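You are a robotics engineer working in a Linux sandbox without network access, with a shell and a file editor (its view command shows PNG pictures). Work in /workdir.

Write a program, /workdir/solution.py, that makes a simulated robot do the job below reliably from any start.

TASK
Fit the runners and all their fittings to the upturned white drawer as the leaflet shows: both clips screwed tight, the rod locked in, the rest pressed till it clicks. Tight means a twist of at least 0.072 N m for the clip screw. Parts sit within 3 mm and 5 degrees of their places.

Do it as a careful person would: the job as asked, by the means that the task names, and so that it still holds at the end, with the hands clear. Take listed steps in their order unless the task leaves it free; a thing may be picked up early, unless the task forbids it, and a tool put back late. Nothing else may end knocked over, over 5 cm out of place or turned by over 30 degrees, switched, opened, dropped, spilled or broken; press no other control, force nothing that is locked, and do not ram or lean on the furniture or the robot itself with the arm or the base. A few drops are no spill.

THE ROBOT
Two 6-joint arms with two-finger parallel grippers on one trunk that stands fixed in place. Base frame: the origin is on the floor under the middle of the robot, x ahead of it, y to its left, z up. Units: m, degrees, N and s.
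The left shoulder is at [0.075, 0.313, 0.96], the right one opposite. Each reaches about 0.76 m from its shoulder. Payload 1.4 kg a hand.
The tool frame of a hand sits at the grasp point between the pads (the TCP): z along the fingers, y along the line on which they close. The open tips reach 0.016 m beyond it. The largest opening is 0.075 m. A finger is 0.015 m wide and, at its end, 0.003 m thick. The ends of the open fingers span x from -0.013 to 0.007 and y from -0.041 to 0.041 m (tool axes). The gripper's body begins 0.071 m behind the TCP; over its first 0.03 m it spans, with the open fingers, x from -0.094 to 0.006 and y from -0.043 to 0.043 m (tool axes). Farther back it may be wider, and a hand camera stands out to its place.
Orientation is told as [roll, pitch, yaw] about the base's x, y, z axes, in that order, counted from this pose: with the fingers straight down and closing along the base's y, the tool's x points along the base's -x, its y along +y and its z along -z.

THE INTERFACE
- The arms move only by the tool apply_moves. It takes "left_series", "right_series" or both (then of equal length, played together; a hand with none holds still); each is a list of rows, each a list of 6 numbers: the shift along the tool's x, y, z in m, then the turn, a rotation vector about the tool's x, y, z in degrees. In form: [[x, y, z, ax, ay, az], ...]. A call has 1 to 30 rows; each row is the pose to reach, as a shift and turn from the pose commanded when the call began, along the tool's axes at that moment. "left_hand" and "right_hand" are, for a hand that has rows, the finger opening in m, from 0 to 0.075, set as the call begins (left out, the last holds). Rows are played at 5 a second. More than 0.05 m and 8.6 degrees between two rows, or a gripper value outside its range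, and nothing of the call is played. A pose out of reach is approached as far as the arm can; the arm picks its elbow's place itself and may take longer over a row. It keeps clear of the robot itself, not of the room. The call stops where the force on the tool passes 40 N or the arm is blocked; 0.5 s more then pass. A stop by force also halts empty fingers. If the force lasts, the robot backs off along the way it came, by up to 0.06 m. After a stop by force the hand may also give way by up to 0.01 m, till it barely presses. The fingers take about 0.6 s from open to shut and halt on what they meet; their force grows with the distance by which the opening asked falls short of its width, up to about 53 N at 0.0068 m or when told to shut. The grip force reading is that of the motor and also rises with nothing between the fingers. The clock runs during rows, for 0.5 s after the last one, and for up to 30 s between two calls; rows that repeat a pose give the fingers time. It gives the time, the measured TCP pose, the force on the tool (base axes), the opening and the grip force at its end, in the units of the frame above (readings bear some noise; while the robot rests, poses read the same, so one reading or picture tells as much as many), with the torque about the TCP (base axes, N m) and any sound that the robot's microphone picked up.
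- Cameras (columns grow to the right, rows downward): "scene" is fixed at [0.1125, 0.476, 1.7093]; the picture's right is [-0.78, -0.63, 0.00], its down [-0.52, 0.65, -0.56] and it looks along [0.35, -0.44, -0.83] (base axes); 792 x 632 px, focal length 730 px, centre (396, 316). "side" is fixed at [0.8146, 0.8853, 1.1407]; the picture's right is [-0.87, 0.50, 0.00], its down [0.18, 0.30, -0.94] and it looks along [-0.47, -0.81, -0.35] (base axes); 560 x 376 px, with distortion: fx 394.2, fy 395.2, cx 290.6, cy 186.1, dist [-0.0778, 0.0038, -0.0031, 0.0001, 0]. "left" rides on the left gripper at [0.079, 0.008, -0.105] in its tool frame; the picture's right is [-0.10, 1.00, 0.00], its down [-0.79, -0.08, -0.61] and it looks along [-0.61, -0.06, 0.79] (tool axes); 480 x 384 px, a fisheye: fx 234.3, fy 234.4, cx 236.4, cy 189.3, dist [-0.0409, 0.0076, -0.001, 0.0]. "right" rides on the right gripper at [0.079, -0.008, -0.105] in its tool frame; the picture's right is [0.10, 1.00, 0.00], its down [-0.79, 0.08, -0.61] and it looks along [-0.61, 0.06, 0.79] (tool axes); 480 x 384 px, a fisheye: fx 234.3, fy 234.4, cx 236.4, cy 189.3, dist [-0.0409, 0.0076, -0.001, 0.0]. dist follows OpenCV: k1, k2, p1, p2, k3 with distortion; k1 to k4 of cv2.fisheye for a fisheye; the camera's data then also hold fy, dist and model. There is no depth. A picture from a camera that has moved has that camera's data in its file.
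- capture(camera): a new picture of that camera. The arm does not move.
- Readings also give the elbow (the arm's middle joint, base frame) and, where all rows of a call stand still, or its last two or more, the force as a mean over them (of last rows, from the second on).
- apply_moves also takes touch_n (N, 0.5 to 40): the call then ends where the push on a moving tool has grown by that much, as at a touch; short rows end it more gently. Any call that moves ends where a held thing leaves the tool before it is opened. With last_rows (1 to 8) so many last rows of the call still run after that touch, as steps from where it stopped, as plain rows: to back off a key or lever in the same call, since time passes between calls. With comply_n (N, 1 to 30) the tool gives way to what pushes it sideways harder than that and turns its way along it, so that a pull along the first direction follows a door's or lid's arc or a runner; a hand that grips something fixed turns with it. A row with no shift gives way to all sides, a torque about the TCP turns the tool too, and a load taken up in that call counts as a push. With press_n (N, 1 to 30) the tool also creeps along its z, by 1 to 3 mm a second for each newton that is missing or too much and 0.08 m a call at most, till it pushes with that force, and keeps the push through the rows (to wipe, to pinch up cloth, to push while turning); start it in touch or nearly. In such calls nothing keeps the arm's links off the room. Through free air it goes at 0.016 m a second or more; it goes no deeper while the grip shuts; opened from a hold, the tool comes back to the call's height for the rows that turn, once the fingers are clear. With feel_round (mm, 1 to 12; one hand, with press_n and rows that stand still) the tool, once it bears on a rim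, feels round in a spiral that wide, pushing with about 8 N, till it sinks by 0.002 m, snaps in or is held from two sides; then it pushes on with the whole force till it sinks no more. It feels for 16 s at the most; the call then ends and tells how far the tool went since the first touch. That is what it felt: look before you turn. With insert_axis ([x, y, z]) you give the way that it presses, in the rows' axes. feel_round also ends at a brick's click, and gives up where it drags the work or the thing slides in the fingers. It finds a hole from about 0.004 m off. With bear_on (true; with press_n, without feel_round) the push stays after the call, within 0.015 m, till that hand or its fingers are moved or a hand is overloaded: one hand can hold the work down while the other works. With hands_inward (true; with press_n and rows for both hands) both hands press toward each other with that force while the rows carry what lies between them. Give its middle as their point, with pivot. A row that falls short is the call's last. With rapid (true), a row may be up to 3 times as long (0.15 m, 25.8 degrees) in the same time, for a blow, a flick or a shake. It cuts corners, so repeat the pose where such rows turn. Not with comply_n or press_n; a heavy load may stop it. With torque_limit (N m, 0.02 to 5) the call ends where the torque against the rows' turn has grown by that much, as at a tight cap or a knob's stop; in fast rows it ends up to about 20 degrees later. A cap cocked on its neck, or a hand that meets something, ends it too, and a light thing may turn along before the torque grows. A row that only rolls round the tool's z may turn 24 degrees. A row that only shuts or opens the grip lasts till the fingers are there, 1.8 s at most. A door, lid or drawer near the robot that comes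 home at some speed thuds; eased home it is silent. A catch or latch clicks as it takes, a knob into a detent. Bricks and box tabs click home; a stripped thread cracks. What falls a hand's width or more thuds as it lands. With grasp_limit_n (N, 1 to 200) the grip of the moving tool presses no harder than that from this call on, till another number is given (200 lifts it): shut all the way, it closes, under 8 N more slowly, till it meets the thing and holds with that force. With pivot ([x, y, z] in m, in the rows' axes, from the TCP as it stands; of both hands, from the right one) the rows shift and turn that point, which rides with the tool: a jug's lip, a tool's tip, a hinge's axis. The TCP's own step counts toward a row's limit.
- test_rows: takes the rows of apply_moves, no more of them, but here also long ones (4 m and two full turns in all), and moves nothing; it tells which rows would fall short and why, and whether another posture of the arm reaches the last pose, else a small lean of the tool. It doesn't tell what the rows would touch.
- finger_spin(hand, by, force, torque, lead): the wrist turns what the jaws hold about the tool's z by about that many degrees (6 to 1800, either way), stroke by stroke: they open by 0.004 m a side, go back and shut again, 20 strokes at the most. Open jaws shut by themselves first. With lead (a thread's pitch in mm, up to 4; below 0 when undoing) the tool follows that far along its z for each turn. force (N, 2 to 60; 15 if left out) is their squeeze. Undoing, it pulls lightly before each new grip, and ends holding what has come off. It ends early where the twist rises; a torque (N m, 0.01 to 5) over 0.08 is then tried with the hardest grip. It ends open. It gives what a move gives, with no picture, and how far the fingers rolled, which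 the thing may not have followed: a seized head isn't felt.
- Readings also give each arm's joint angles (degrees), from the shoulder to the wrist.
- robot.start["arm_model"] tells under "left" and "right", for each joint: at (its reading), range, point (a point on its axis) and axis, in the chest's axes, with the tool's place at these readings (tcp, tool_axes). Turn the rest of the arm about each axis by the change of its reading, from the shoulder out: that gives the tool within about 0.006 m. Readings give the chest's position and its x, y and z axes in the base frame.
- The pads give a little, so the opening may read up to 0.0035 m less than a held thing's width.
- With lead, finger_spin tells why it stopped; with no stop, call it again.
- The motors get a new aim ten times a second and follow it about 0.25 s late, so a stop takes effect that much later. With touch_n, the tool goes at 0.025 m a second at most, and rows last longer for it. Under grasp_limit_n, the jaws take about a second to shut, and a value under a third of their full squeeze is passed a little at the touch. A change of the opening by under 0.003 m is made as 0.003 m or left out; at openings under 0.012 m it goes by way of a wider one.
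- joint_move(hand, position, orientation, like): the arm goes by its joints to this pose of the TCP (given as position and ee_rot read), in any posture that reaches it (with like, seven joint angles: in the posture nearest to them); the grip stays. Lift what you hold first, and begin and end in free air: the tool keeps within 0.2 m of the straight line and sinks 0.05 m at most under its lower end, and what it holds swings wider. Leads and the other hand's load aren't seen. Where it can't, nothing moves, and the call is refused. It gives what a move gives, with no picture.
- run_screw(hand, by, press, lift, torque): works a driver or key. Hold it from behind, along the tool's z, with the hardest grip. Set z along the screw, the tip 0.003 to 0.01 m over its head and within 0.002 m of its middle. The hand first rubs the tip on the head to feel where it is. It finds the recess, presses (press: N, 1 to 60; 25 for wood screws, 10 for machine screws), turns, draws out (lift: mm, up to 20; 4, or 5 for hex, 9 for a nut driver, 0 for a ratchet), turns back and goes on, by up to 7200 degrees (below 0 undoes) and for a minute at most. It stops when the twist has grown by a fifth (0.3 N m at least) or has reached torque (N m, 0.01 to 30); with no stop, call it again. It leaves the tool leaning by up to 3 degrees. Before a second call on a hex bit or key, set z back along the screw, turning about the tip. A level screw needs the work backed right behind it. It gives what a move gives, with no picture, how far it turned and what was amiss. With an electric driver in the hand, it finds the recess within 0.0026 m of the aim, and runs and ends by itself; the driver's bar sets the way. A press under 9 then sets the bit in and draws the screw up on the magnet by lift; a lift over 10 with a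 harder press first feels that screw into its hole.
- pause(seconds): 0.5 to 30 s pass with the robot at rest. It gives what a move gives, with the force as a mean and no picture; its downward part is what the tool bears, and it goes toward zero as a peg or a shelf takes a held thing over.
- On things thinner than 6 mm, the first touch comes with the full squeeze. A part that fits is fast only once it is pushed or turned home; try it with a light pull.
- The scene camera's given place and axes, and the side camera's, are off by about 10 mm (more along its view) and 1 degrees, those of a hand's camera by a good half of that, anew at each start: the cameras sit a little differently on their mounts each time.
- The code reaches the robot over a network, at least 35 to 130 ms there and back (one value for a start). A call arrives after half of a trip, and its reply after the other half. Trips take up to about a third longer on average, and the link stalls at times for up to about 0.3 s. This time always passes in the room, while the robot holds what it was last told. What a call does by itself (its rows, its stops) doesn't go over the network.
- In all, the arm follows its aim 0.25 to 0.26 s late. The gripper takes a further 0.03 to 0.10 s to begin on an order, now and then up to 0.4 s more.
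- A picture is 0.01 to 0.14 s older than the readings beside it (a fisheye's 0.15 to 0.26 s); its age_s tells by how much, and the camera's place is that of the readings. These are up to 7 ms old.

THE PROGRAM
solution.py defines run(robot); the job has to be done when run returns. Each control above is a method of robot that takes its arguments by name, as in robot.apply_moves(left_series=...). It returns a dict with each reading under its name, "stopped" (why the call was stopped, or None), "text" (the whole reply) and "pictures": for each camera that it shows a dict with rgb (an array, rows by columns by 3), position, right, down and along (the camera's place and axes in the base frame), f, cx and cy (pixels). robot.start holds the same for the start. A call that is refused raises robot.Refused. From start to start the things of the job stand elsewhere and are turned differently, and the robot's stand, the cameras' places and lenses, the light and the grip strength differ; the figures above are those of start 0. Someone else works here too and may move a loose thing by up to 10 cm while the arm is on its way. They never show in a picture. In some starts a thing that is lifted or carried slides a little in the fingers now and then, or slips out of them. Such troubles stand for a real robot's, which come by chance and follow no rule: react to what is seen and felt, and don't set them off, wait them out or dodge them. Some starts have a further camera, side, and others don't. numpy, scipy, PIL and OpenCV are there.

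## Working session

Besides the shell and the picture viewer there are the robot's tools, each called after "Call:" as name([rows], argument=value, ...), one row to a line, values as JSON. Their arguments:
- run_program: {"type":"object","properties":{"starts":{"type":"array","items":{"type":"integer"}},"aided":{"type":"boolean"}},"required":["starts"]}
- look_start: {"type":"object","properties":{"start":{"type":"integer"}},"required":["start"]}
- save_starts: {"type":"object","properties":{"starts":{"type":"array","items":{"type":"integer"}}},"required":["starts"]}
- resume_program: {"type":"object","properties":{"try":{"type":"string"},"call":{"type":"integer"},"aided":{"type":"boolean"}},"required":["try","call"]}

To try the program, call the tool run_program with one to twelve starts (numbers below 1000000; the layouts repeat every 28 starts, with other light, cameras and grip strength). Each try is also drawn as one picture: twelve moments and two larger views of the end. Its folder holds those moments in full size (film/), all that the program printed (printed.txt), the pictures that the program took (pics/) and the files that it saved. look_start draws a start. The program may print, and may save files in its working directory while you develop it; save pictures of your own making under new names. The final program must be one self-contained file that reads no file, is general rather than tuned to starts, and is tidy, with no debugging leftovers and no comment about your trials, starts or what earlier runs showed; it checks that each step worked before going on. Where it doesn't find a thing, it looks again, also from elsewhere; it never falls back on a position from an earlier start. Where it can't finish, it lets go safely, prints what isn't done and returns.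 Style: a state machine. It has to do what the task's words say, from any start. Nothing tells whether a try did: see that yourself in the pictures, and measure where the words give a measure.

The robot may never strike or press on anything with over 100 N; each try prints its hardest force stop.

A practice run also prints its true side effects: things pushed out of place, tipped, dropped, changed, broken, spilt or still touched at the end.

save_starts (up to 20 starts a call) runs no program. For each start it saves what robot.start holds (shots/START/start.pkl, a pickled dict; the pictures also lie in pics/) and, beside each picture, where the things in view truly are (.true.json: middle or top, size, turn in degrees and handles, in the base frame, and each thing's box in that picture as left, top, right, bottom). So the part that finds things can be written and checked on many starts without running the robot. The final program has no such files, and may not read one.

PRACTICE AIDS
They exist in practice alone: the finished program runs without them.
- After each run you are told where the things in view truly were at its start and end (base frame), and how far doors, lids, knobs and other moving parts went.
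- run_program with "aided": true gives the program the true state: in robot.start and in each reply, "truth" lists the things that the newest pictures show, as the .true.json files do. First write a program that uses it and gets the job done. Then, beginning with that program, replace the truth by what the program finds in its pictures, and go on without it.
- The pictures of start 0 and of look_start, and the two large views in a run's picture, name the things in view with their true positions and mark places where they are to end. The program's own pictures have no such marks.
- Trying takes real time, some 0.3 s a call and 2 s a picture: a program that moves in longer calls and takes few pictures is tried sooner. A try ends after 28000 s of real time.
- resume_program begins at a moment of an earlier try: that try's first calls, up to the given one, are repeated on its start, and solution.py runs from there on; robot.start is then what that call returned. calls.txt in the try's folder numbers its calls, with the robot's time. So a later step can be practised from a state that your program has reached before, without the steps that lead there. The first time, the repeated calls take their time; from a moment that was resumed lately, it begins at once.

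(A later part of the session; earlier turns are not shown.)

```bash
cd /workdir && cat src/d_models.py src/f_scene.py
```

```text
# ---------------------------------------------------------------- the job's things, in mm
# The board frame has its origin on the table under the middle of the board, with x away from the robot.
# A part's frame has its origin on the face that bears when the part is home, with z up and x as the board's.

TABLE_HEIGHT = 0.72
BOARD_TOP, FLOOR_TOP = 18, 85
CLIP_AT, RUNNER_AT = vec(-88, 72, FLOOR_TOP), vec(5, 114, FLOOR_TOP)
CLIP_TOP, RUNNER_TOP = CLIP_AT + vec(0, 0, 12), RUNNER_AT + vec(0, 0, 22)
CLIP_PEGS, RUNNER_PEGS = [(-4, -17), (-18, 18)], [(-85, 4), (75, 4)]


def clip_solids(side):
    return [box('black', -11, 26, -26, 26, 0, 12), box('black', -26, -11, -9, 26, 0, 12),
            round_hole('deep', -12, 0, 2.4, 12), round_hole('deep', 12, 12, 3.1, 12),
            slot_hole('deep', 14, -14, 14.8, 5.7, 12)] + [peg('black', x, y, 2.8, -6, 0, sides=12) for x, y in CLIP_PEGS]


def screw_solids(side):
    return [lathe('steel', 0, 0, [(4.5, 0), (4.5, 3), (3.6, 4)], sides=16), peg('steel', 0, 0, 2, -18, 0, sides=12)]


def wheel_solids(side):
    return [peg('grey', 0, 0, 10.8, 0, 9.8), peg('grey', 0, 0, 2.8, -7, 0, sides=12)]


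def lever_solids(side):
    return [soft_box('red', -21, 21, -7, 7, 0, 9.7, 1.2), soft_box('red', 13, 21, -7, 7, 6, 17.6, 1.2),
            box('red', -6, 8, -2.5, 2.5, -7, 0)]


def runner_solids(side):
    holes = [round_hole('deep', -100, 0, 3.2, 21.8), slot_hole('deep', 0, 0, 30.8, 5.8, 21.8),
             slot_hole('deep', 94, 0, 14.6, 5.8, 21.8)]
    lugs = [box('steel', x - 15, x + 15, 11, 13, 21.8, 37.5) for x in (-59, 59)]
    return [box('steel', -117, 117, -13, 13, 0, 21.8)] + holes + lugs \
        + [peg('steel', x, y, 2.8, -6, 0, sides=12) for x, y in RUNNER_PEGS]


def damper_solids(side):
    return [soft_box('blue', -26, 26, -8, 8, 0, 15.7, 1.5), box('blue', -21, 9, -2.5, 2.5, -6, 0),
            peg('steel', 0, 8, 1.7, -42, -26, 0, 10), box('ivory', -47, -42, -4.8, 4.8, 2.5, 13.5)]


def buffer_solids(side):
    return [lathe('black', 0, 0, [(7.8, 0), (7.8, 11), (7, 13), (5, 14)]), peg('black', 0, 0, 2.8, -7, 0, sides=12)]


def bearing_solids(side):
    paint = 'ivory' if side > 0 else 'black'
    return [box(paint, -13.8, -4.6, -10.8, 10.8, 0, 21.6), box(paint, 4.6, 13.8, -10.8, 10.8, 0, 21.6),
            box(paint, -4.6, 4.6, -10.8, 10.8, 0, 7.5), box(paint, -7, 7, -2.5, 2.5, -6, 0)]


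def rod_solids(side):
    return [peg('steel', 0, 0, 4.1, -124, 124, 0, 12)] + [peg('grey', 0, 0, 9.6, x - 4, x + 4, 0, 16) for x in (-97, 97)]


def lock_solids(side):
    return [soft_box('orange', -14, 14, -11, 11, 0, 8.6, 1), box('orange', -4, 4, -10, 10, -5, 0)]


class Kind:
    """A kind of part, as it lies on the left side: its places, what it goes into, how deep, and how high it is let go."""

    def __init__(self, name, solids, slot, seat, host, depth, folds, stands=0):
        self.name, self.solids, self.slot, self.seat = name, solids, slot, seat
        self.host, self.depth, self.folds, self.stands = host, depth * MM, folds, stands * MM


ROUND = 0
KINDS = {k.name: k for k in (
    Kind('clip', clip_solids, vec(-115, 285, BOARD_TOP), CLIP_AT, 'drawer', 6, 1),
    Kind('screw', screw_solids, vec(-135, 345, BOARD_TOP + 8), CLIP_TOP + vec(-12, 0, 0), 'clip', 18, ROUND, 5),
    Kind('wheel', wheel_solids, vec(-80, 345, BOARD_TOP), CLIP_TOP + vec(12, 12, 0), 'clip', 7, ROUND),
    Kind('lever', lever_solids, vec(-31, 285, BOARD_TOP), CLIP_TOP + vec(13, -14, 0), 'clip', 7, 1),
    Kind('runner', runner_solids, vec(0, 212, BOARD_TOP), RUNNER_AT, 'drawer', 6, 1),
    Kind('damper', damper_solids, vec(76, 275, BOARD_TOP), RUNNER_TOP + vec(6, 0, 0), 'runner', 6, 1),
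    Kind('buffer', buffer_solids, vec(-25, 345, BOARD_TOP), RUNNER_TOP + vec(-100, 0, 0), 'runner', 7, ROUND),
    Kind('bearing', bearing_solids, vec(40, 330, BOARD_TOP), RUNNER_TOP + vec(94, 0, 0), 'runner', 6, 2),
    Kind('rod', rod_solids, vec(0, 395, 36), RUNNER_TOP * vec(1, 0, 1) + vec(94, 0, 12), 'bearing', 14, 2),
    Kind('lock', lock_solids, vec(105, 330, BOARD_TOP), RUNNER_TOP + vec(94, 0, 22), 'bearing', 5, 2))}


def both_sides(solids):
    return solids + mirrored(solids, -1)


def table_solids():
    return [box('table', -195.5, 520, -605, 590, -30, 0)]


def board_solids():
    top = BOARD_TOP
    stops = [box('block', 96, 137.5, 140.5, 152.5, top, 29.5), box('block', -132, -102, 155.7, 167.7, top, 29.5),
             box('block', -145.5, -133.7, 130, 167.7, top, 29.5)]
    slots = [slot_hole('pit', 105, 330, 8.6, 20, top), slot_hole('pit', -30, 285, 14.8, 5.8, top),
             slot_hole('pit', 70, 275, 30.8, 5.8, top), slot_hole('pit', 40, 330, 14.8, 5.8, top),
             round_hole('pit', -80, 345, 3.1, top), round_hole('pit', -25, 345, 3.1, top), round_hole('pit', -135, 345, 2.3, top)]
    slots += [round_hole('pit', x - 115, y + 285, 3.1, top) for x, y in CLIP_PEGS]
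    slots += [round_hole('pit', x, y + 212, 3.1, top) for x, y in RUNNER_PEGS]
    cradle = [box('block', x - 5, x + 5, 395 + a, 395 + b, top, 37.5) for x in (-60, 60) for a, b in ((4.6, 10), (-10, -4.6))]
    return [box('board', -175, 175, -430, 430, 0, top)] + both_sides(stops + slots) + cradle


def driver_solids():
    y, z = -395, 33
    rails = [box('block', -105, 100, y + a, y + a + 5, BOARD_TOP, 25) for a in (-23, 18)]
    return rails + [peg('yellow', y, z, 15, -108, -92, 0, 12), lathe('black', y, z, [(17, -92), (17, -55), (13, -25)], 0, 12),
                    peg('yellow', y, z, 13, -25, -2, 0, 12), peg('steel', y, z, 3, -2, 100, 0, 8)]


def drawer_solids():
    holes = [round_hole('bore', *(CLIP_AT[:2] + at), 3.1, FLOOR_TOP) for at in CLIP_PEGS]
    holes += [round_hole('bore', *(RUNNER_AT[:2] + at), 3.1, FLOOR_TOP) for at in RUNNER_PEGS]
    half = [box('white', -115, 125, 127.8, 140, BOARD_TOP, 98), round_hole('bore', -100, 72, 2.3, FLOOR_TOP)] + holes
    return [box('white', -115, 125, -127.8, 127.8, BOARD_TOP, FLOOR_TOP), box('white', 112.6, 125, -96.2, 96.2, FLOOR_TOP, 98),
            box('walnut', -132.8, -114.9, -154.8, 154.8, BOARD_TOP, 110)] + both_sides(half)


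# ---------------------------------------------------------------- the gripper, in mm and in its tool frame

FINGER = [(9.6, 6.6, -3.9, 0, 0, 2.5, 3.4), (8, 6.4, -5.6, 0, 0, 3.1, 3.8), (-4, 6.7, -16.3, 0.6, -0.1, 5, 5.7),
          (-18, 7, -29, 1.5, 0.8, 7.4, 8.2), (-34, 7.3, -43, 2.7, 1.7, 13.9, 14.9), (-48, 7.1, -58.5, 3.4, 3.3, 20, 20.6),
          (-62, 9.4, -95, 5.6, 4.7, 22.8, 25.7), (-71, 3.9, -92.8, 7.5, 8.9, 25, 23.5)]
TIP, WIDEST = 11.3 * MM, 0.075


def finger_solids():
    """A finger whose pad lies in the plane y = 0."""
    rings = [[[near, a, z], [far, b, z], [near, c, z], [far, d, z]] for z, near, far, a, b, c, d in FINGER]
    return [('hand', np.array(upper + lower, float)) for upper, lower in zip(rings, rings[1:])]


def palm_solids():
    return [box('hand', -84, -2, -39, 39, -91.5, -76.7), peg('hand', -44, 0, 28.4, -165, -91.5, sides=12)]


class Gripper:
    """The bodies of a hand and the place where its camera is meant to sit."""

    def __init__(self, hand):
        self.side = side = SIGN[hand]
        slide = lambda x0, x1: [box('hand', x0, x1, -35, 20, -77, -70.6)]
        self.fingers = [Shape(mirrored(finger_solids() + slide(-41.7, 5.7), side), 2),
                        Shape(mirrored(finger_solids() + slide(-93.7, -46.3), -side), 2)]
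        self.palm = Shape(palm_solids(), 3)
        along = unit(vec(-0.6085, -0.06 * side, 0.7914))
        right = unit(np.cross(along, EZ))
        self.camera = pose(np.c_[right, np.cross(along, right), along], (0.0794, 0.0078 * side, -0.1047))

    def bodies(self, opening, T=np.eye(4)):
        half = self.side * opening / 2
        return [Body(self.fingers[0], T @ pose(None, (0, half, 0))), Body(self.fingers[1], T @ pose(None, (0, -half, 0))),
                Body(self.palm, T)]

# ---------------------------------------------------------------- what is known of the scene

class Part:
    """One part: where it belongs, where it is (T) and in what state: slot, loose, lost, held, set (in its holes) or home."""

    def __init__(self, kind, hand):
        self.kind, self.hand, self.side = kind, hand, SIGN[hand]
        self.name = kind.name if kind.name == 'rod' else f'{hand} {kind.name}'
        self.shape = Shape(mirrored(kind.solids(self.side), self.side), 3 if kind.name in ('runner', 'rod') else 1.5)
        flip = vec(1, self.side, 1) * MM
        self.slot = pose(None, kind.slot * flip)
        self.seat = pose(turn(EZ, 90) if kind.name == 'rod' else None, kind.seat * flip)
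        self.T, self.state = self.slot, 'slot'
        self.axis = EX if kind.name == 'rod' else EZ if kind.folds == ROUND else None
        spins = [np.eye(3)] if self.axis is None else [turn(self.axis, a) for a in range(0, 360, 15)]
        self.twins = np.array([turn(EZ, a) @ R for a in (0, 180)[:max(kind.folds, 1)] for R in spins])
        self.hull = self.shape.V[ConvexHull(self.shape.V).vertices]
        self.weight = np.average([s.V.mean(0) for s in self.shape.solids], 0, [ConvexHull(s.V).volume for s in self.shape.solids])
        self.rests, self.grips = self._rests(), None
        self.pegs = vec(0, 0, 0) if kind.name == 'rod' else self.shape.V[self.shape.V[:, 2] < -MM].mean(0) * vec(1, 1, 0)
        self.hint, self.failed, self.tries = None, [], 0

    def _rests(self):
        """The part's downward directions when it lies on a flat top, each with the tilt that it then survives."""
        V = self.hull
        if self.axis is not None:
            V = V[np.abs(V[:, 1]) < 0.01 * MM]
            V = np.vstack([V + 0.05 * EY, V - 0.05 * EY])
        hull, rests = ConvexHull(V), []
        for e in hull.equations:
            height = -(e[:3] @ self.weight + e[3])
            if any(between(e[:3], d) < 2 for down, _ in rests for d in self.twins @ down) or height > 0.04:
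                continue
            flat = (V[np.abs(V @ e[:3] + e[3]) < 0.05 * MM] - self.weight) @ facing(e[:3]).T
            margin = math.degrees(math.atan2(-ConvexHull(flat[:, :2]).equations[:, 2].max(), height))
            if margin > 2:
                rests.append((e[:3], margin))
        return rests

    def body(self, T=None):
        return Body(self.shape, self.T if T is None else T, self.name)

    def nearest(self, T, goal):
        """Of the poses that look the same as T, the one nearest to goal."""
        R = max(T[:3, :3] @ self.twins, key=lambda R: np.sum(R * goal[:3, :3]))
        if self.axis is not None:
            R = R @ exp3(self.axis * (log3(R.T @ goal[:3, :3]) @ self.axis))
        return pose(R, T[:3, 3])

    def apart(self, A, B):
        """How far the part's farthest point moves from one pose to the other."""
        return float(np.linalg.norm(apply(self.nearest(A, B), self.hull) - apply(B, self.hull), axis=1).max())


def facing(down):
    """The least turn that makes this direction point down."""
    axis = np.cross(down, -EZ)
    return turn(axis if norm(axis) > 1e-6 else EY, between(down, -EZ))


class Scene:
    def __init__(self):
        self.table = Body(Shape(table_solids(), 20), np.eye(4), 'table')
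        self.board = Body(Shape(board_solids(), 4), np.eye(4), 'board')
        self.driver = Body(Shape(driver_solids(), 10), np.eye(4), 'driver')
        self.drawer = Body(Shape(drawer_solids(), 3), np.eye(4), 'drawer')
        self.parts = [Part(kind, hand) for kind in KINDS.values() for hand in SIGN if (kind.name, hand) != ('rod', 'right')]

    def part(self, kind, hand):
        return next(p for p in self.parts if p.kind.name == kind and p.hand == hand)

    def bodies(self, *states, without=None):
        return [p.body() for p in self.parts if p.state in states and p is not without]

    def landmarks(self, without=None):
        return [self.board, self.drawer] + self.bodies('slot', 'home', without=without)

    def surroundings(self, without=None):
        return [self.table, self.driver] + self.bodies('loose', 'set', without=without)

    def locate(self, view, covariance, without=None, start=None):
        """Corrects a view's pose by the board and what is fixed on it; covariance is about the camera's place."""
        moving, fixed, eye = self.landmarks(without), self.surroundings(without), view.T[:3, 3]
        prior = np.linalg.inv(covariance)

        def merit(fit):
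            x = offset_of(fit.M, eye)
            return fit.score - min(0.012 * x @ prior @ x, 0.15 if fit.count > 300 else 1.0)

        spread = view.focal[0] * (math.sqrt(np.trace(covariance[3:, 3:])) + math.sqrt(np.trace(covariance[:3, :3])) / 0.2)
        fits = [Fit([view], moving, fixed, eye, prior, start, (5, 3.5, 2.5, 1.5))]
        if merit(fits[0]) < 0.55 or spread > 10 and start is None:
            for start in best_swings(view, moving, fixed, min(max(2 * spread, 10), 36), (-4, -2, 0, 2, 4) if spread > 12 else (0,), 3):
                fits.append(Fit([view], moving, fixed, eye, prior, start, (10, 8, 6, 4, 2.5, 1.5)))
                if merit(fits[-1]) > 0.6:
                    break
        best = max(fits, key=merit)
        return best, merit(best)


def about(covariance, old, new):
    """The covariance of a shift and turn about one point, told about another."""
    A = np.eye(6)
    A[:3, 3:] = np.cross(np.eye(3), new - old).T
    return A @ covariance @ A.T


def look(arm, scene, without=None, load=None):
    """A picture from the hand whose pose is found from the scene; the arm learns from it. load is a body in the tool frame."""
    view, tool = arm.view(), arm.pose()
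    fingers = view.own
    view.own = fingers + ([] if load is None else [load.moved(inv(arm.mount))])
    eye = view.T[:3, 3]
    doubt = 4 * about(arm.calibration.doubt(arm.q), tool[:3, 3], eye)
    start = search_board(view, scene, np.eye(4), 0.09, 8)[1] if arm.calibration.last is None else None
    fit, view.score = scene.locate(view, doubt, without, start)
    if view.score > 0.4 and fit.count > 60:
        view.T = inv(fit.M) @ view.T
        tool = view.T @ inv(arm.mount)
        arm.calibration.learn(arm.q, arm.lag(), tool, *(about(C, eye, tool[:3, 3]) for C in (doubt, fit.covariance)))
    view.tool, view.own = tool, fingers
    return view


def search_board(view, scene, middle, reach, swing):
    """The score and the pose of the board that fits the view best, within this reach and swing of a pose."""
    bodies = [scene.board, scene.drawer]
    edges = Edges(view, [b.moved(middle) for b in bodies], [scene.table.moved(middle)] + view.riders(), 150)
    if len(edges) < 20:
        return 0.0, middle
    steps = np.linspace(-reach, reach, 41 if reach < 0.1 else 61)
    shifts = np.array([[x, y, 0] for x in steps for y in steps])
    places, totals = [], []
    for yaw in np.linspace(-swing, swing, 2 * round(swing / 3) + 1):
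        M = nudge(np.r_[0, 0, 0, 0, 0, math.radians(yaw)], middle[:3, 3])
        P, _, normal = edges.place(M)
        pixels = view.project((P[:, None] + shifts).reshape(-1, 3))
        pure = edges.response(pixels.reshape(len(P), -1, 2), normal, 2.5)[1] * view.inside(pixels).reshape(len(P), -1)
        totals.append(edges.weight @ (pure ** 2 / (pure ** 2 + 2.0 ** 2)))
        places += [shifted(M @ middle, shift) for shift in shifts]
    found = []
    for i in np.argsort(-np.concatenate(totals))[:200]:
        if len(found) < 4 and all(gap(places[i], T)[0] > 0.1 * reach + 0.005 for _, T, _ in found):
            fit = Fit([view], [b.moved(places[i]) for b in bodies], [], places[i][:3, 3], stiffness(0.02, 2),
                      None, (14, 10, 8, 6, 4, 2.5, 1.5))
            found.append((fit.score * (fit.count > 150), places[i], fit.M @ places[i]))
    return max(found, key=lambda f: f[0])[::2]


def find_board(pictures, scene):
    """The board's pose in the base frame from the first picture that shows it, or None."""
    for camera in ('scene', 'side', 'left', 'right'):
        if camera in pictures:
            view = View(pictures[camera])
            score, T = search_board(view, scene, pose(None, (0.45, 0, TABLE_HEIGHT)), 0.24, 18)
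            if score > 0.35:
                eye = view.T[:3, 3]
                ray = T[:3, 3] - eye
                return pose(turn(EZ, math.degrees(math.atan2(T[1, 0], T[0, 0]))), eye + ray * (TABLE_HEIGHT - eye[2]) / ray[2])
    return None
```

```bash
cd /workdir && cat src/x_dev.py src/x_run.py src/x_mode.py src/x_all.py
```

```text
import pickle,os,time,traceback
np.set_printoptions(precision=2,suppress=True,linewidth=200)
LOG=open('log.txt','w',buffering=1)
def log(*a): print(*a,file=LOG)
NAMES={'clip':'locking clip','screw':'clip screw','wheel':'height wheel','lever':'release lever','runner':'runner','damper':'soft close damper','buffer':'end buffer','bearing':'rod bearing','rod':'pinion rod','lock':'rod lock'}
def true_board(robot):
    t=[t for t in robot.start['truth'] if t['name']=='right runner'][0]['centre']
    return pose(None,(t[0],t[1]+0.212,0.72))
class Spy:
    def __init__(s,robot): s.r=robot;s.start=robot.start;s.Refused=robot.Refused;s.n=0;s.pics=0;s.real={};s.t0=time.time();s.truth=robot.start.get('truth');s.t=0
    def __getattr__(s,name):
        def call(**k):
            t0=time.time();r=getattr(s.r,name)(**k);s.real[name]=s.real.get(name,0)+time.time()-t0;s.n+=1;s.t=r.get('t',s.t)
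            if r.get('truth'): s.truth=r['truth']
            extra={a:b for a,b in r.items() if a not in('text','pictures','truth','t','taken','stops so far','head pan, tilt') and not a.startswith(('left_','right_','chest')) and 'joints allow' not in a and b}
            if extra: log(f'   #{s.n} t={s.t:.0f}',name,extra)
            return r
        return call
def told(robot,board,part,near):
    L=[t for t in robot.truth if NAMES[part.kind.name] in t['name']]
    if not L: return None
    t=min(L,key=lambda t:norm(t['centre']-board[:3,3]-near))
    return ((t['centre']-board[:3,3])*1e3).round(0),t['yaw'],t['tilt'],((np.array(t['foot_top_z'])-.72)*1e3).round(0)
def off(A,B): return np.r_[(A-B)[:3,3]*1e3,np.degrees(log3(A[:3,:3]@B[:3,:3].T))]
def stamp(robot): return f"sim {robot.t:.0f} calls {robot.n} real {time.time()-robot.t0:.0f} cpu {time.process_time():.0f} "+' '.join(f'{k} {v:.0f}' for k,v in robot.real.items())
def keep(view,**more):
    return dict(rgb=view.rgb.astype(np.uint8),T=view.T.copy(),focal=view.focal,middle=view.middle,dist=view.dist,model=view.model,own=[b.T for b in view.own],score=getattr(view,'score',0),**more)
START=int(os.getcwd().split('start')[1]) if 'start' in os.getcwd() else 0

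def fmt(a):
    if isinstance(a,(float,np.floating)): return f'{a:.4g}'
    if isinstance(a,np.ndarray): return '['+' '.join(f'{x:.1f}' for x in a.ravel())+']'
    if isinstance(a,(tuple,list)): return '('+' '.join(map(fmt,a))+')'
    return str(a)
SPY=None
def note(*a): log(f'{SPY.t:5.0f} '+' '.join(map(fmt,a)))
def truth_of(job,part,near):
    if not SPY.truth or BOARD is None: return None
    L=[t for t in SPY.truth if NAMES[part.kind.name] in t['name']]
    if not L: return None
    t=min(L,key=lambda t:norm(t['centre']-BOARD-near))
    return t if norm(t['centre']-BOARD-near)<0.12 else None
def told(job,part,near):
    t=truth_of(job,part,near)
    return '' if t is None else 'TRUE'+fmt(((t['centre']-BOARD)*1e3,t['yaw'],t['tilt']))
def told_off(job,part,T):
    c=part.body(T).centre();t=truth_of(job,part,c)
    return f'tilt {between(T[:3,2],EZ):.0f}'+('' if t is None else f"/{t['tilt']} ERR"+fmt((c+BOARD-t['centre'])*1e3))
VIEWS=open('views.pk','wb')
def note_view(job,view,expected):
    SPY.pics+=1
    d=keep(view,hand=job.arm.hand,n=SPY.pics,call=SPY.n,tool=view.tool,held=job.held,part=job.part and job.part.name,parts=[(p.state,p.T) for p in job.scene.parts],q=job.arm.q,mount=job.arm.mount);del d['rgb']
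    pickle.dump(d,VIEWS);VIEWS.flush();note(f'  view {SPY.pics} #{SPY.n}',round(view.score,2),off(view.tool,expected))
def att(T): return f"lean{between(T[:3,2],-EZ):.0f}{'c' if T[2,0]<-0.05 else 'f'} cz{T[2,1]:.1f}"
def note_part(job): note('==',job.part.name,job.part.state,job.part.tries,f'#{SPY.n}',job.part.body().centre()*1e3,f'tilt {between(job.part.T[:3,2],EZ):.0f}')
def note_take(job,t):
    if t is None: return note('take NONE')
    G=inv(t.held);note(f'take {t.cost:.1f} w{t.width*1e3:.0f} o{t.opening*1e3:.0f}',att(t.tool),'tip',apply(G,(0,0,TIP))*1e3,'c',G[:3,1],'SKEW'*t.skewed)
def note_leave(job,L): note('leave',L and (L[1],att(L[0]@inv(job.held)),L[0][:3,3]*1e3,f'tilt {between(L[0][:3,2],EZ):.0f}'))
def run(robot):
    global SPY,BOARD
    SPY=robot=Spy(robot);BOARD=true_board(robot)[:3,3] if robot.start.get('truth') else None
    scene=Scene();board=find_board(robot.start['pictures'],scene);note('board',board[:3,3]*1e3)
    job=Job(robot,scene,board);DEV(job);state,troubles=job.survey,0;skipped=[]
    while troubles<25:
        if state is None:
            if job.part is None or job.held is not None: break
            skipped.append(job.part);note('GIVE UP',job.part.name)
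            job.order=[p for p in job.order if p is not job.part and not(p.kind.host==job.part.kind.name and job.part.hand in(p.hand,'left' if p.kind.name=='rod' else ''))];state=job.choose
        if robot.t>LIMIT and job.held is None: note('TIME');break
        try: state=state()
        except Exception as e:
            note('TROUBLE',state.__name__,repr(e)[:100],traceback.format_exc()[-700:] if not isinstance(e,Trouble) else [f.name for f in traceback.extract_tb(e.__traceback__)][1:-1]);state=job.recover;troubles+=1+4*(not isinstance(e,Trouble))
    job.leave();note('END',stamp(robot))
    print('left:',[p.name for p in skipped+job.order if p.state!='home'],'troubles',troubles,stamp(robot)[:40])
LIMIT=9000
def DEV(job):
    hand='left' if START//28%2==0 else 'right'
    job.order=[p for p in job.order if p.hand==hand and p.kind.name not in('rod',)]
    if START in(83,55): job.order=[p for p in job.order if p.kind.name not in('screw',)]
    if START==83: job.order=[p for p in job.order if p.kind.name not in('clip','wheel','lever')]
LIMIT=9000
def DEV(job): pass
```

```bash
cd /workdir && cat src/h_grasp.py
```

```text
# ---------------------------------------------------------------- ways to hold a part

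GRIP_POINT = vec(1, 0, 7) * MM
TAKING_GAPS = ((7, 7, 0.0), (4.5, 4.5, 0.4), (2.7, 2.7, 1.3), (1.2, 6, 2.2), (6, 1.2, 2.2))
LEAVING_GAPS = ((3.5, 3.5, 0.0), (1.7, 1.7, 0.8))
TIGHTNESS = vec(np.inf, 4.0, 1.8, 0.7, 0.0)
REGRASP = 5.0
STAGES = [(-0.09, 0.3), (-0.11, 0.23), (-0.03, 0.23), (0.0, 0.31), (-0.03, 0.02), (0.07, 0.25), (-0.1, 0.34), (0.04, 0.03)]


def pad_lines():
    """Places on and round a pad in mm: x, z, how far the pad recedes there, and 1 on its rim, 2 inside, 0 beside it."""
    profile, rows = np.array(FINGER)[::-1], []
    for z in (12.7, 10.6, 8.6, 6.6, 4.5, 2, -1, -5, -11, -19, -30, -44, -60):
        near, far, recess = (np.interp(z, profile[:, 0], profile[:, k]) for k in (1, 2, 3))
        for x in np.linspace(far + 0.3, near - 0.3, 2 + int((near - far) / (2.6 if z > -3 else 9))):
            rows.append([x, z, recess, 0 if z > 11 else 1 + (-3 < z < 9 and far + 1.5 < x < near - 1.5)])
        rows += [[x, z, recess, 0] for x in (far - 2, near + 2)]
    return np.array(rows, np.float32)


PAD = pad_lines()


def extents(solids, points, axis):
    """Where lines through the points, along an axis of the solids' frame, first enter and last leave them."""
    low, high = np.full(len(points), np.inf), np.full(len(points), -np.inf)
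    for s in solids:
        across = np.delete(np.arange(3), axis)
        at = np.flatnonzero(((points >= s.V.min(0)) & (points <= s.V.max(0)))[:, across].all(1))
        slope = np.where(np.abs(s.N[:, axis]) < 1e-6, 1e-6, s.N[:, axis])
        t = -(points[at][:, across] @ s.N[:, across].T + s.D) / slope
        enter, leave = t[:, slope < 0].max(1), t[:, slope > 0].min(1)
        at, enter, leave = at[enter < leave], enter[enter < leave], leave[enter < leave]
        low[at], high[at] = np.minimum(low[at], enter), np.maximum(high[at], leave)
    return low, high


class Grips:
    """Tool poses in a part's frame that hold it, with the width held, the width to pass over and a cost."""

    def __init__(self, R, p, width, span, cost, attitude):
        self.R, self.p, self.width, self.span, self.cost, self.attitude = R, p, width, span, cost, attitude

    def __len__(self):
        return len(self.p)

    @staticmethod
    def single(held, width):
        G = inv(held)
        return Grips(G[None, :3, :3], G[None, :3, 3], vec(width), vec(width), vec(0), np.zeros(1, int))

    @staticmethod
    def of(part):
        solids = [s for s in part.shape.solids if not s.flat]
        main = np.vstack([s.V for s in solids[:3 if part.kind.name == 'bearing' else 1]])
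        low, high = np.maximum(main.min(0), -0.078), np.minimum(main.max(0), 0.078)
        if part.kind.name == 'damper':
            solids = solids[:-1]
        elif part.kind.name == 'screw':
            low[2] = -0.006
        steps = [np.linspace(a + MM, b - MM, 7 if b - a > 0.012 else 5) for a, b in zip(low, high)]
        along = None if part.axis is None else int(part.axis.argmax())
        found = []
        for axis in range(3) if along is None else (1, along):
            u, v = np.delete(np.arange(3), axis)
            spots = np.array([a * np.eye(3)[u] + b * np.eye(3)[v] for a in steps[u] for b in steps[v]])
            for sign in (1, -1)[:1 if axis == 1 and len(part.twins) > 1 else 2]:
                for swing in range(0, 1 if axis == along else 360, 10):
                    y = sign * np.eye(3)[axis]
                    z = turn(y, swing) @ np.eye(3)[u]
                    found.append(Grips._tried(part, solids, np.c_[np.cross(y, z), y, z], spots, axis, len(found)))
        return Grips(*map(np.concatenate, zip(*found)))

    @staticmethod
    def _tried(part, solids, R, spots, axis, attitude):
        p = spots - R @ GRIP_POINT
        lines = p[:, None] + (PAD[:, :2] * MM) @ R[:, ::2].T
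        low, high = (e.reshape(len(p), -1) for e in extents(solids, lines.reshape(-1, 3), axis))
        low, high, on, inner = low + PAD[:, 2] * MM, high - PAD[:, 2] * MM, PAD[:, 3] > 0, PAD[:, 3] > 1
        bottom, top = np.minimum(low[:, on].min(1), 1), np.maximum(high[:, on].max(1), -1)
        both = (low < bottom[:, None] + 0.4 * MM) & (high > top[:, None] - 0.4 * MM)
        middle, count = (top + bottom) / 2, (both & inner).sum(1)
        span = 2 * np.maximum(high.max(1) - middle, middle - low.min(1))
        p[:, axis] += middle
        palm = (part.shape.points[::4] - p[:, None]) @ R
        clear = ~((palm[..., 2] < -0.06) & (palm[..., 0] > -0.1) & (palm[..., 0] < 0.11)).any(1)
        keep = np.flatnonzero((count > 1) & (span < WIDEST - 0.004) & (top - bottom > 0.003) & clear)
        touch = both[keep] & on
        centre = touch @ PAD[:, :2] / touch.sum(1, keepdims=True)
        spread = np.sqrt((touch * ((PAD[:, :2] - centre[:, None]) ** 2).sum(2)).sum(1) / touch.sum(1))
        depth = TIP / MM - np.where(touch, PAD[:, 1], 99).min(1)
        lever = np.linalg.norm(np.delete(spots[keep] - part.weight, axis, 1), axis=1) / (0.6 * part.shape.radius + 0.004)
        cost = 2.5 / spread + 8 / depth ** 2 + 1.5 * (np.abs(centre[:, 0] - 1) / 6) ** 3 + 0.6 * lever ** 2 - 0.7
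        return np.repeat(R[None], len(keep), 0), p[keep], (top - bottom)[keep], span[keep], cost, np.full(len(keep), attitude)


def rate(arm, space, R, p, width, span, gaps, rise=0.0):
    """The cost of standing at each tool pose with the fingers round a part, and the number of the best gaps."""
    cost, choice = np.full(len(p), np.inf), np.zeros(len(p), int)
    at = np.flatnonzero(R[:, 2, 2] < -0.3)
    if len(at):
        q, room = arm.calibration.joints_many(R[at], p[at])
        at, q, room = at[room > 2], q[room > 2], room[room > 2]
    if len(at) and rise:
        room = np.minimum(room, arm.calibration.joints_many(R[at], p[at] + rise * EZ)[1])
        at, q, room = at[room > 2], q[room > 2], room[room > 2]
    if not len(at):
        return cost, choice
    shut = space.clearance(arm.hand, R[at], p[at], q, width[at])
    for k, (a, b, price) in enumerate(gaps):
        i = np.flatnonzero((cost[at] > price + TIGHTNESS[shut]) & (span[at] + (a + b) * MM < WIDEST))
        if len(i):
            j = at[i]
            level = space.clearance(arm.hand, R[j], p[j] + R[j, :, 1] * (a - b) * MM / 2, q[i], span[j] + (a + b) * MM)
            total = price + TIGHTNESS[np.minimum(level, shut[i])]
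            choice[j[total < cost[j]]] = k
            cost[j] = np.minimum(cost[j], total)
    cost[at] += np.maximum(6 / room - 0.4, 0) + 1.5 * R[at, 2, 1] ** 2
    return cost, choice


def placed(grips, R, p):
    """The grips' tool poses for a part at each of these poses, and the number of the grip in each."""
    return (R[:, None] @ grips.R).reshape(-1, 3, 3), (grips.p @ R.transpose(0, 2, 1) + p[:, None]).reshape(-1, 3), \
        np.tile(np.arange(len(grips)), len(R))


def turned(R, p, turns, pivots):
    return turns @ R, pivots + (turns @ (p - pivots)[..., None])[..., 0]


def approach(T):
    """The way up from a grip that keeps the pads sliding along the part."""
    return unit(EZ - T[2, 1] * T[:3, 1])


class Plan:
    """Chooses grips that bring a part home, by way of laying it down and taking it anew where one grip won't do."""

    def __init__(self, arm, part, space):
        if part.grips is None:
            part.grips = Grips.of(part)
        self.arm, self.part, self.space, self.grips = arm, part, space, part.grips
        self.onward = self.at_seat(self.grips).min(0)
        self.stages = self.values = None

    def at_seat(self, grips):
        """The cost of bringing the part home with each grip, for each of its turns that look the same."""
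        part = self.part
        at = part.seat[:3, 3] + part.kind.stands * EZ
        R, p, g = placed(grips, part.seat[:3, :3] @ part.twins, np.tile(at, (len(part.twins), 1)))
        cost = rate(self.arm, self.space, R, p, grips.width[g], grips.span[g], LEAVING_GAPS, part.kind.depth + 0.006)[0]
        overhang = np.linalg.norm((R @ (WRIST - GRIP_POINT))[:, :2], axis=1)
        aside = np.linalg.norm((grips.p + grips.R @ GRIP_POINT - part.pegs)[g, :2], axis=1) / (0.012 + 0.1 * part.shape.radius)
        return (cost + 3 * (1 + R[:, 2, 2]) + 5 * overhang + 0.6 * np.minimum(aside, 1.5) ** 2).reshape(len(part.twins), -1)

    def _stances(self, grips, down, margin, tilted):
        """Tool poses for the part lying on the plane z = 0, or held a little short of that; their costs, grips and turns."""
        part = self.part
        turns = facing(down) @ part.twins
        R, p, g = placed(grips, turns, -turns @ part.weight)
        twin = np.repeat(np.arange(len(turns)), len(grips))
        keep = (R[:, 2, 2] < -0.15) & (np.abs(R[:, 2, 1]) < (0.9 if part.axis is None or len(grips) == 1 else 0.3))
        R, p, g, twin = R[keep], p[keep], g[keep], twin[keep]
        lean = np.cross(R[:, :, 2], -EZ) + 1e-9
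        lean = lean / np.linalg.norm(lean, axis=1, keepdims=True) * math.radians(tilted * min(16, max(margin - 7, 0)))
        lean = Rotation.from_rotvec(lean).as_matrix() if len(R) else R
        R, p = turned(R, p, lean, 0 * p)
        p[:, 2] += 0.0015 * tilted - ((lean @ turns[twin])[:, 2] @ (part.hull - part.weight).T).min(1)
        sides = SKIN[:, 3] * R[:, 2, 1:2] * (grips.span[g, None] / 2 + 0.003)
        heights = (R[:, 2] @ SKIN[:, :3].T * MM + p[:, 2:] + sides) / MM
        level = sum((heights > np.take(HEADROOM, k + SKIN[:, 4].astype(int))).all(1) for k in range(4))
        keep = level > 0
        return R[keep], p[keep], TIGHTNESS[level[keep]] + 1.2 * tilted, g[keep], twin[keep]

    def _on_stages(self, grips, rest, gaps, tilted):
        """For each stage of this rest and each grip: the cost of standing there, and the tool poses that were judged."""
        stages = [s for s in self.stages if s[0] == rest]
        R, p, flat, g, twin = self._stances(grips, *self.part.rests[rest], tilted)
        costs = np.full((len(stages), len(grips)), np.inf)
        if not len(p) or not stages:
            return costs, []
        order = np.argsort(flat + 0.3 * grips.cost[g])
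        _, first, member = np.unique((twin * 1000 + grips.attitude[g])[order], return_index=True, return_inverse=True)
        first, member = order[first], member[np.argsort(order)]
        frames = np.array([s[1] for s in stages])
        Rs, ps, _ = placed(Grips(R[first], p[first], *[None] * 4), frames[:, :3, :3], frames[:, :3, 3])
        each = np.tile(g[first], len(stages))
        cost = rate(self.arm, self.space, Rs, ps, grips.width[each], grips.span[each], gaps, 0.02)[0].reshape(len(stages), -1)
        cost = cost[:, member] + flat - np.minimum(flat[first][member], cost[:, member])
        np.minimum.at(costs, (np.arange(len(stages))[:, None], g), cost)
        return costs, [frame @ pose(R[i], p[i]) for frame, i in zip(frames, cost.argmin(1))]

    def _find_stages(self):
        """Flat free places where the part can lie: the rest, a frame on the ground and the part's pose."""
        part, space, self.stages, places = self.part, self.space, [], 0
        for x, y in STAGES:
            at, before = vec(x, y * self.arm.side, 0), len(self.stages)
            at[2] = (BOARD_TOP if y > 0.15 else FLOOR_TOP) * MM
            if places == 4 or y < 0.15 and list(PAINTS)[main_paint(part)] in ('ivory', 'steel', 'grey'):
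                continue
            for rest, (down, margin) in enumerate(part.rests):
                for yaw in range(0, 360 * (margin > 9), 30):
                    frame, R = pose(turn(EZ, yaw), at), facing(down)
                    T = frame @ pose(R, -R @ part.weight - EZ * (R[2] @ (part.hull - part.weight).T).min())
                    points = apply(T, part.shape.points[::5])
                    if np.abs(space.height(points, 5) - HEADROOM[5] * MM - at[2]).max() < 0.002:
                        self.stages.append((rest, frame, T))
            places += len(self.stages) > before
        self.stages.sort(key=lambda s: s[0])

    def widen(self):
        """Works out what it costs to get home from each stage, and with each grip by way of a stage."""
        if self.stages is not None:
            return
        self._find_stages()
        self.values = np.zeros(0)
        if not self.stages:
            return
        rests = range(len(self.part.rests))
        take = np.vstack([self._on_stages(self.grips, rest, TAKING_GAPS[1:2], 0)[0] for rest in rests]) + self.grips.cost
        lay = np.min([np.vstack([self._on_stages(self.grips, rest, LEAVING_GAPS[:1], tilted)[0] for rest in rests])
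                      for tilted in (0, 1)], 0)
        risk = np.array([REGRASP + 25 / self.part.rests[s[0]][1] for s in self.stages])
        for _ in range(4):
            self.values = (take + self.onward).min(1) + risk
            self.onward = np.minimum(self.onward, (lay + self.values[:, None]).min(0))

    def _taking(self, skewed, failed):
        part, grips = self.part, self.grips
        twins = part.twins
        R, p, g = placed(grips, part.T[:3, :3] @ twins, np.tile(part.T[:3, 3], (len(twins), 1)))
        twin, extra, span = np.repeat(np.arange(len(twins)), len(grips)), np.zeros(len(g)), grips.span[g]
        keep = np.flatnonzero((R[:, 2, 2] < (0.1 if skewed else -0.3)) & np.isfinite(self.onward[g]))
        R, p, g, twin, extra, span = (a[keep] for a in (R, p, g, twin, extra, span))
        if skewed and len(g):
            most = min(0.52, 0.016 / part.shape.radius)
            skews = np.array([s * most * vec(math.cos(a), 0, math.sin(a))
                              for s, n in ((0.5, 6), (1, 10)) for a in np.arange(n) * 2 * math.pi / n])
            keep = np.argsort(grips.cost[g] + np.random.default_rng(len(failed)).uniform(0, 3, len(g)))[:6000]
            size, pivots = np.linalg.norm(skews, axis=1), p[keep] + R[keep] @ GRIP_POINT
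            R = (R[keep, None] @ Rotation.from_rotvec(skews).as_matrix()).reshape(-1, 3, 3)
            p = np.repeat(pivots, len(skews), 0) - R @ GRIP_POINT
            span = (span[keep, None] * np.cos(size) + 0.022 * np.sin(size)).ravel()
            g, twin = np.repeat(g[keep], len(skews)), np.repeat(twin[keep], len(skews))
            extra = np.tile(1 + 3 * (size / most) ** 2, len(keep))
        if not len(g):
            return None
        cost, choice = rate(self.arm, self.space, R, p, grips.width[g], span, TAKING_GAPS, 0.02)
        cost += grips.cost[g] + self.onward[g] + extra + 1.0 * (1 + R[:, 2, 2])
        for T in failed:
            cost += 4 * np.exp((np.sum(R * T[:3, :3], (1, 2)) - 3) / 0.15)
        for i in np.argsort(cost)[:60]:
            if not np.isfinite(cost[i]):
                break
            a, b, _ = TAKING_GAPS[choice[i]]
            take = Take(pose(R[i], p[i] + R[i, :, 1] * (a - b) * MM / 2), span[i] + (a + b) * MM, grips.width[g[i]],
                        inv(pose(grips.R[g[i]], grips.p[g[i]])), part.T @ pose(twins[twin[i]]), cost[i], skewed)
            if self.open_above(take.tool, take.opening):
                return take
        return None

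    def open_above(self, T, opening):
        p = T[:3, 3] + np.outer((0.004, 0.01, 0.018, 0.026), approach(T))
        R = np.repeat(T[None, :3, :3], len(p), 0)
        q, room = self.arm.calibration.joints_many(R, p)
        return room.min() > 0.5 and self.space.clearance(self.arm.hand, R, p, q, opening, 1).all()

    def take(self, failed=()):
        """The best way to take the part from where it lies, or None; failed lists tool poses that didn't work."""
        best = self._taking(False, failed)
        if best is None or best.cost > REGRASP + 3:
            self.widen()
            best = self._taking(False, failed)
        if best is None or best.cost > 2 * REGRASP + 3:
            best = min(filter(None, (best, self._taking(True, failed))), key=lambda take: take.cost, default=None)
        return best

    def leave(self, held, width, home=True):
        """Where the held part is to go: its pose, and whether that is its seat. None if there is no place for it."""
        grip, part = Grips.single(held, width), self.part
        direct = self.at_seat(grip)[:, 0] + (0 if home else np.inf)
        options = [(direct.min() - 2, part.seat @ pose(part.twins[direct.argmin()]), True)]
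        if direct.min() > REGRASP + 3:
            self.widen()
            for rest in range(len(part.rests)):
                values = np.minimum(self.values[[s[0] == rest for s in self.stages]], 40)
                for tilted in (0, 0.5, 1):
                    costs, tools = self._on_stages(grip, rest, LEAVING_GAPS, tilted)
                    options += [(cost + value, tool @ held, False) for cost, value, tool in zip(costs[:, 0], values, tools)]
        best = min(options, key=lambda option: option[0])
        return best[1:] if np.isfinite(best[0]) else None


class Take:
    """A planned grip: the tool's pose and opening, the width held, the part's pose in the hand and where it lies."""

    def __init__(self, tool, opening, width, held, lying, cost, skewed):
        self.tool, self.opening, self.width, self.held = tool, opening, width, held
        self.lying, self.cost, self.skewed = lying, cost, skewed
```

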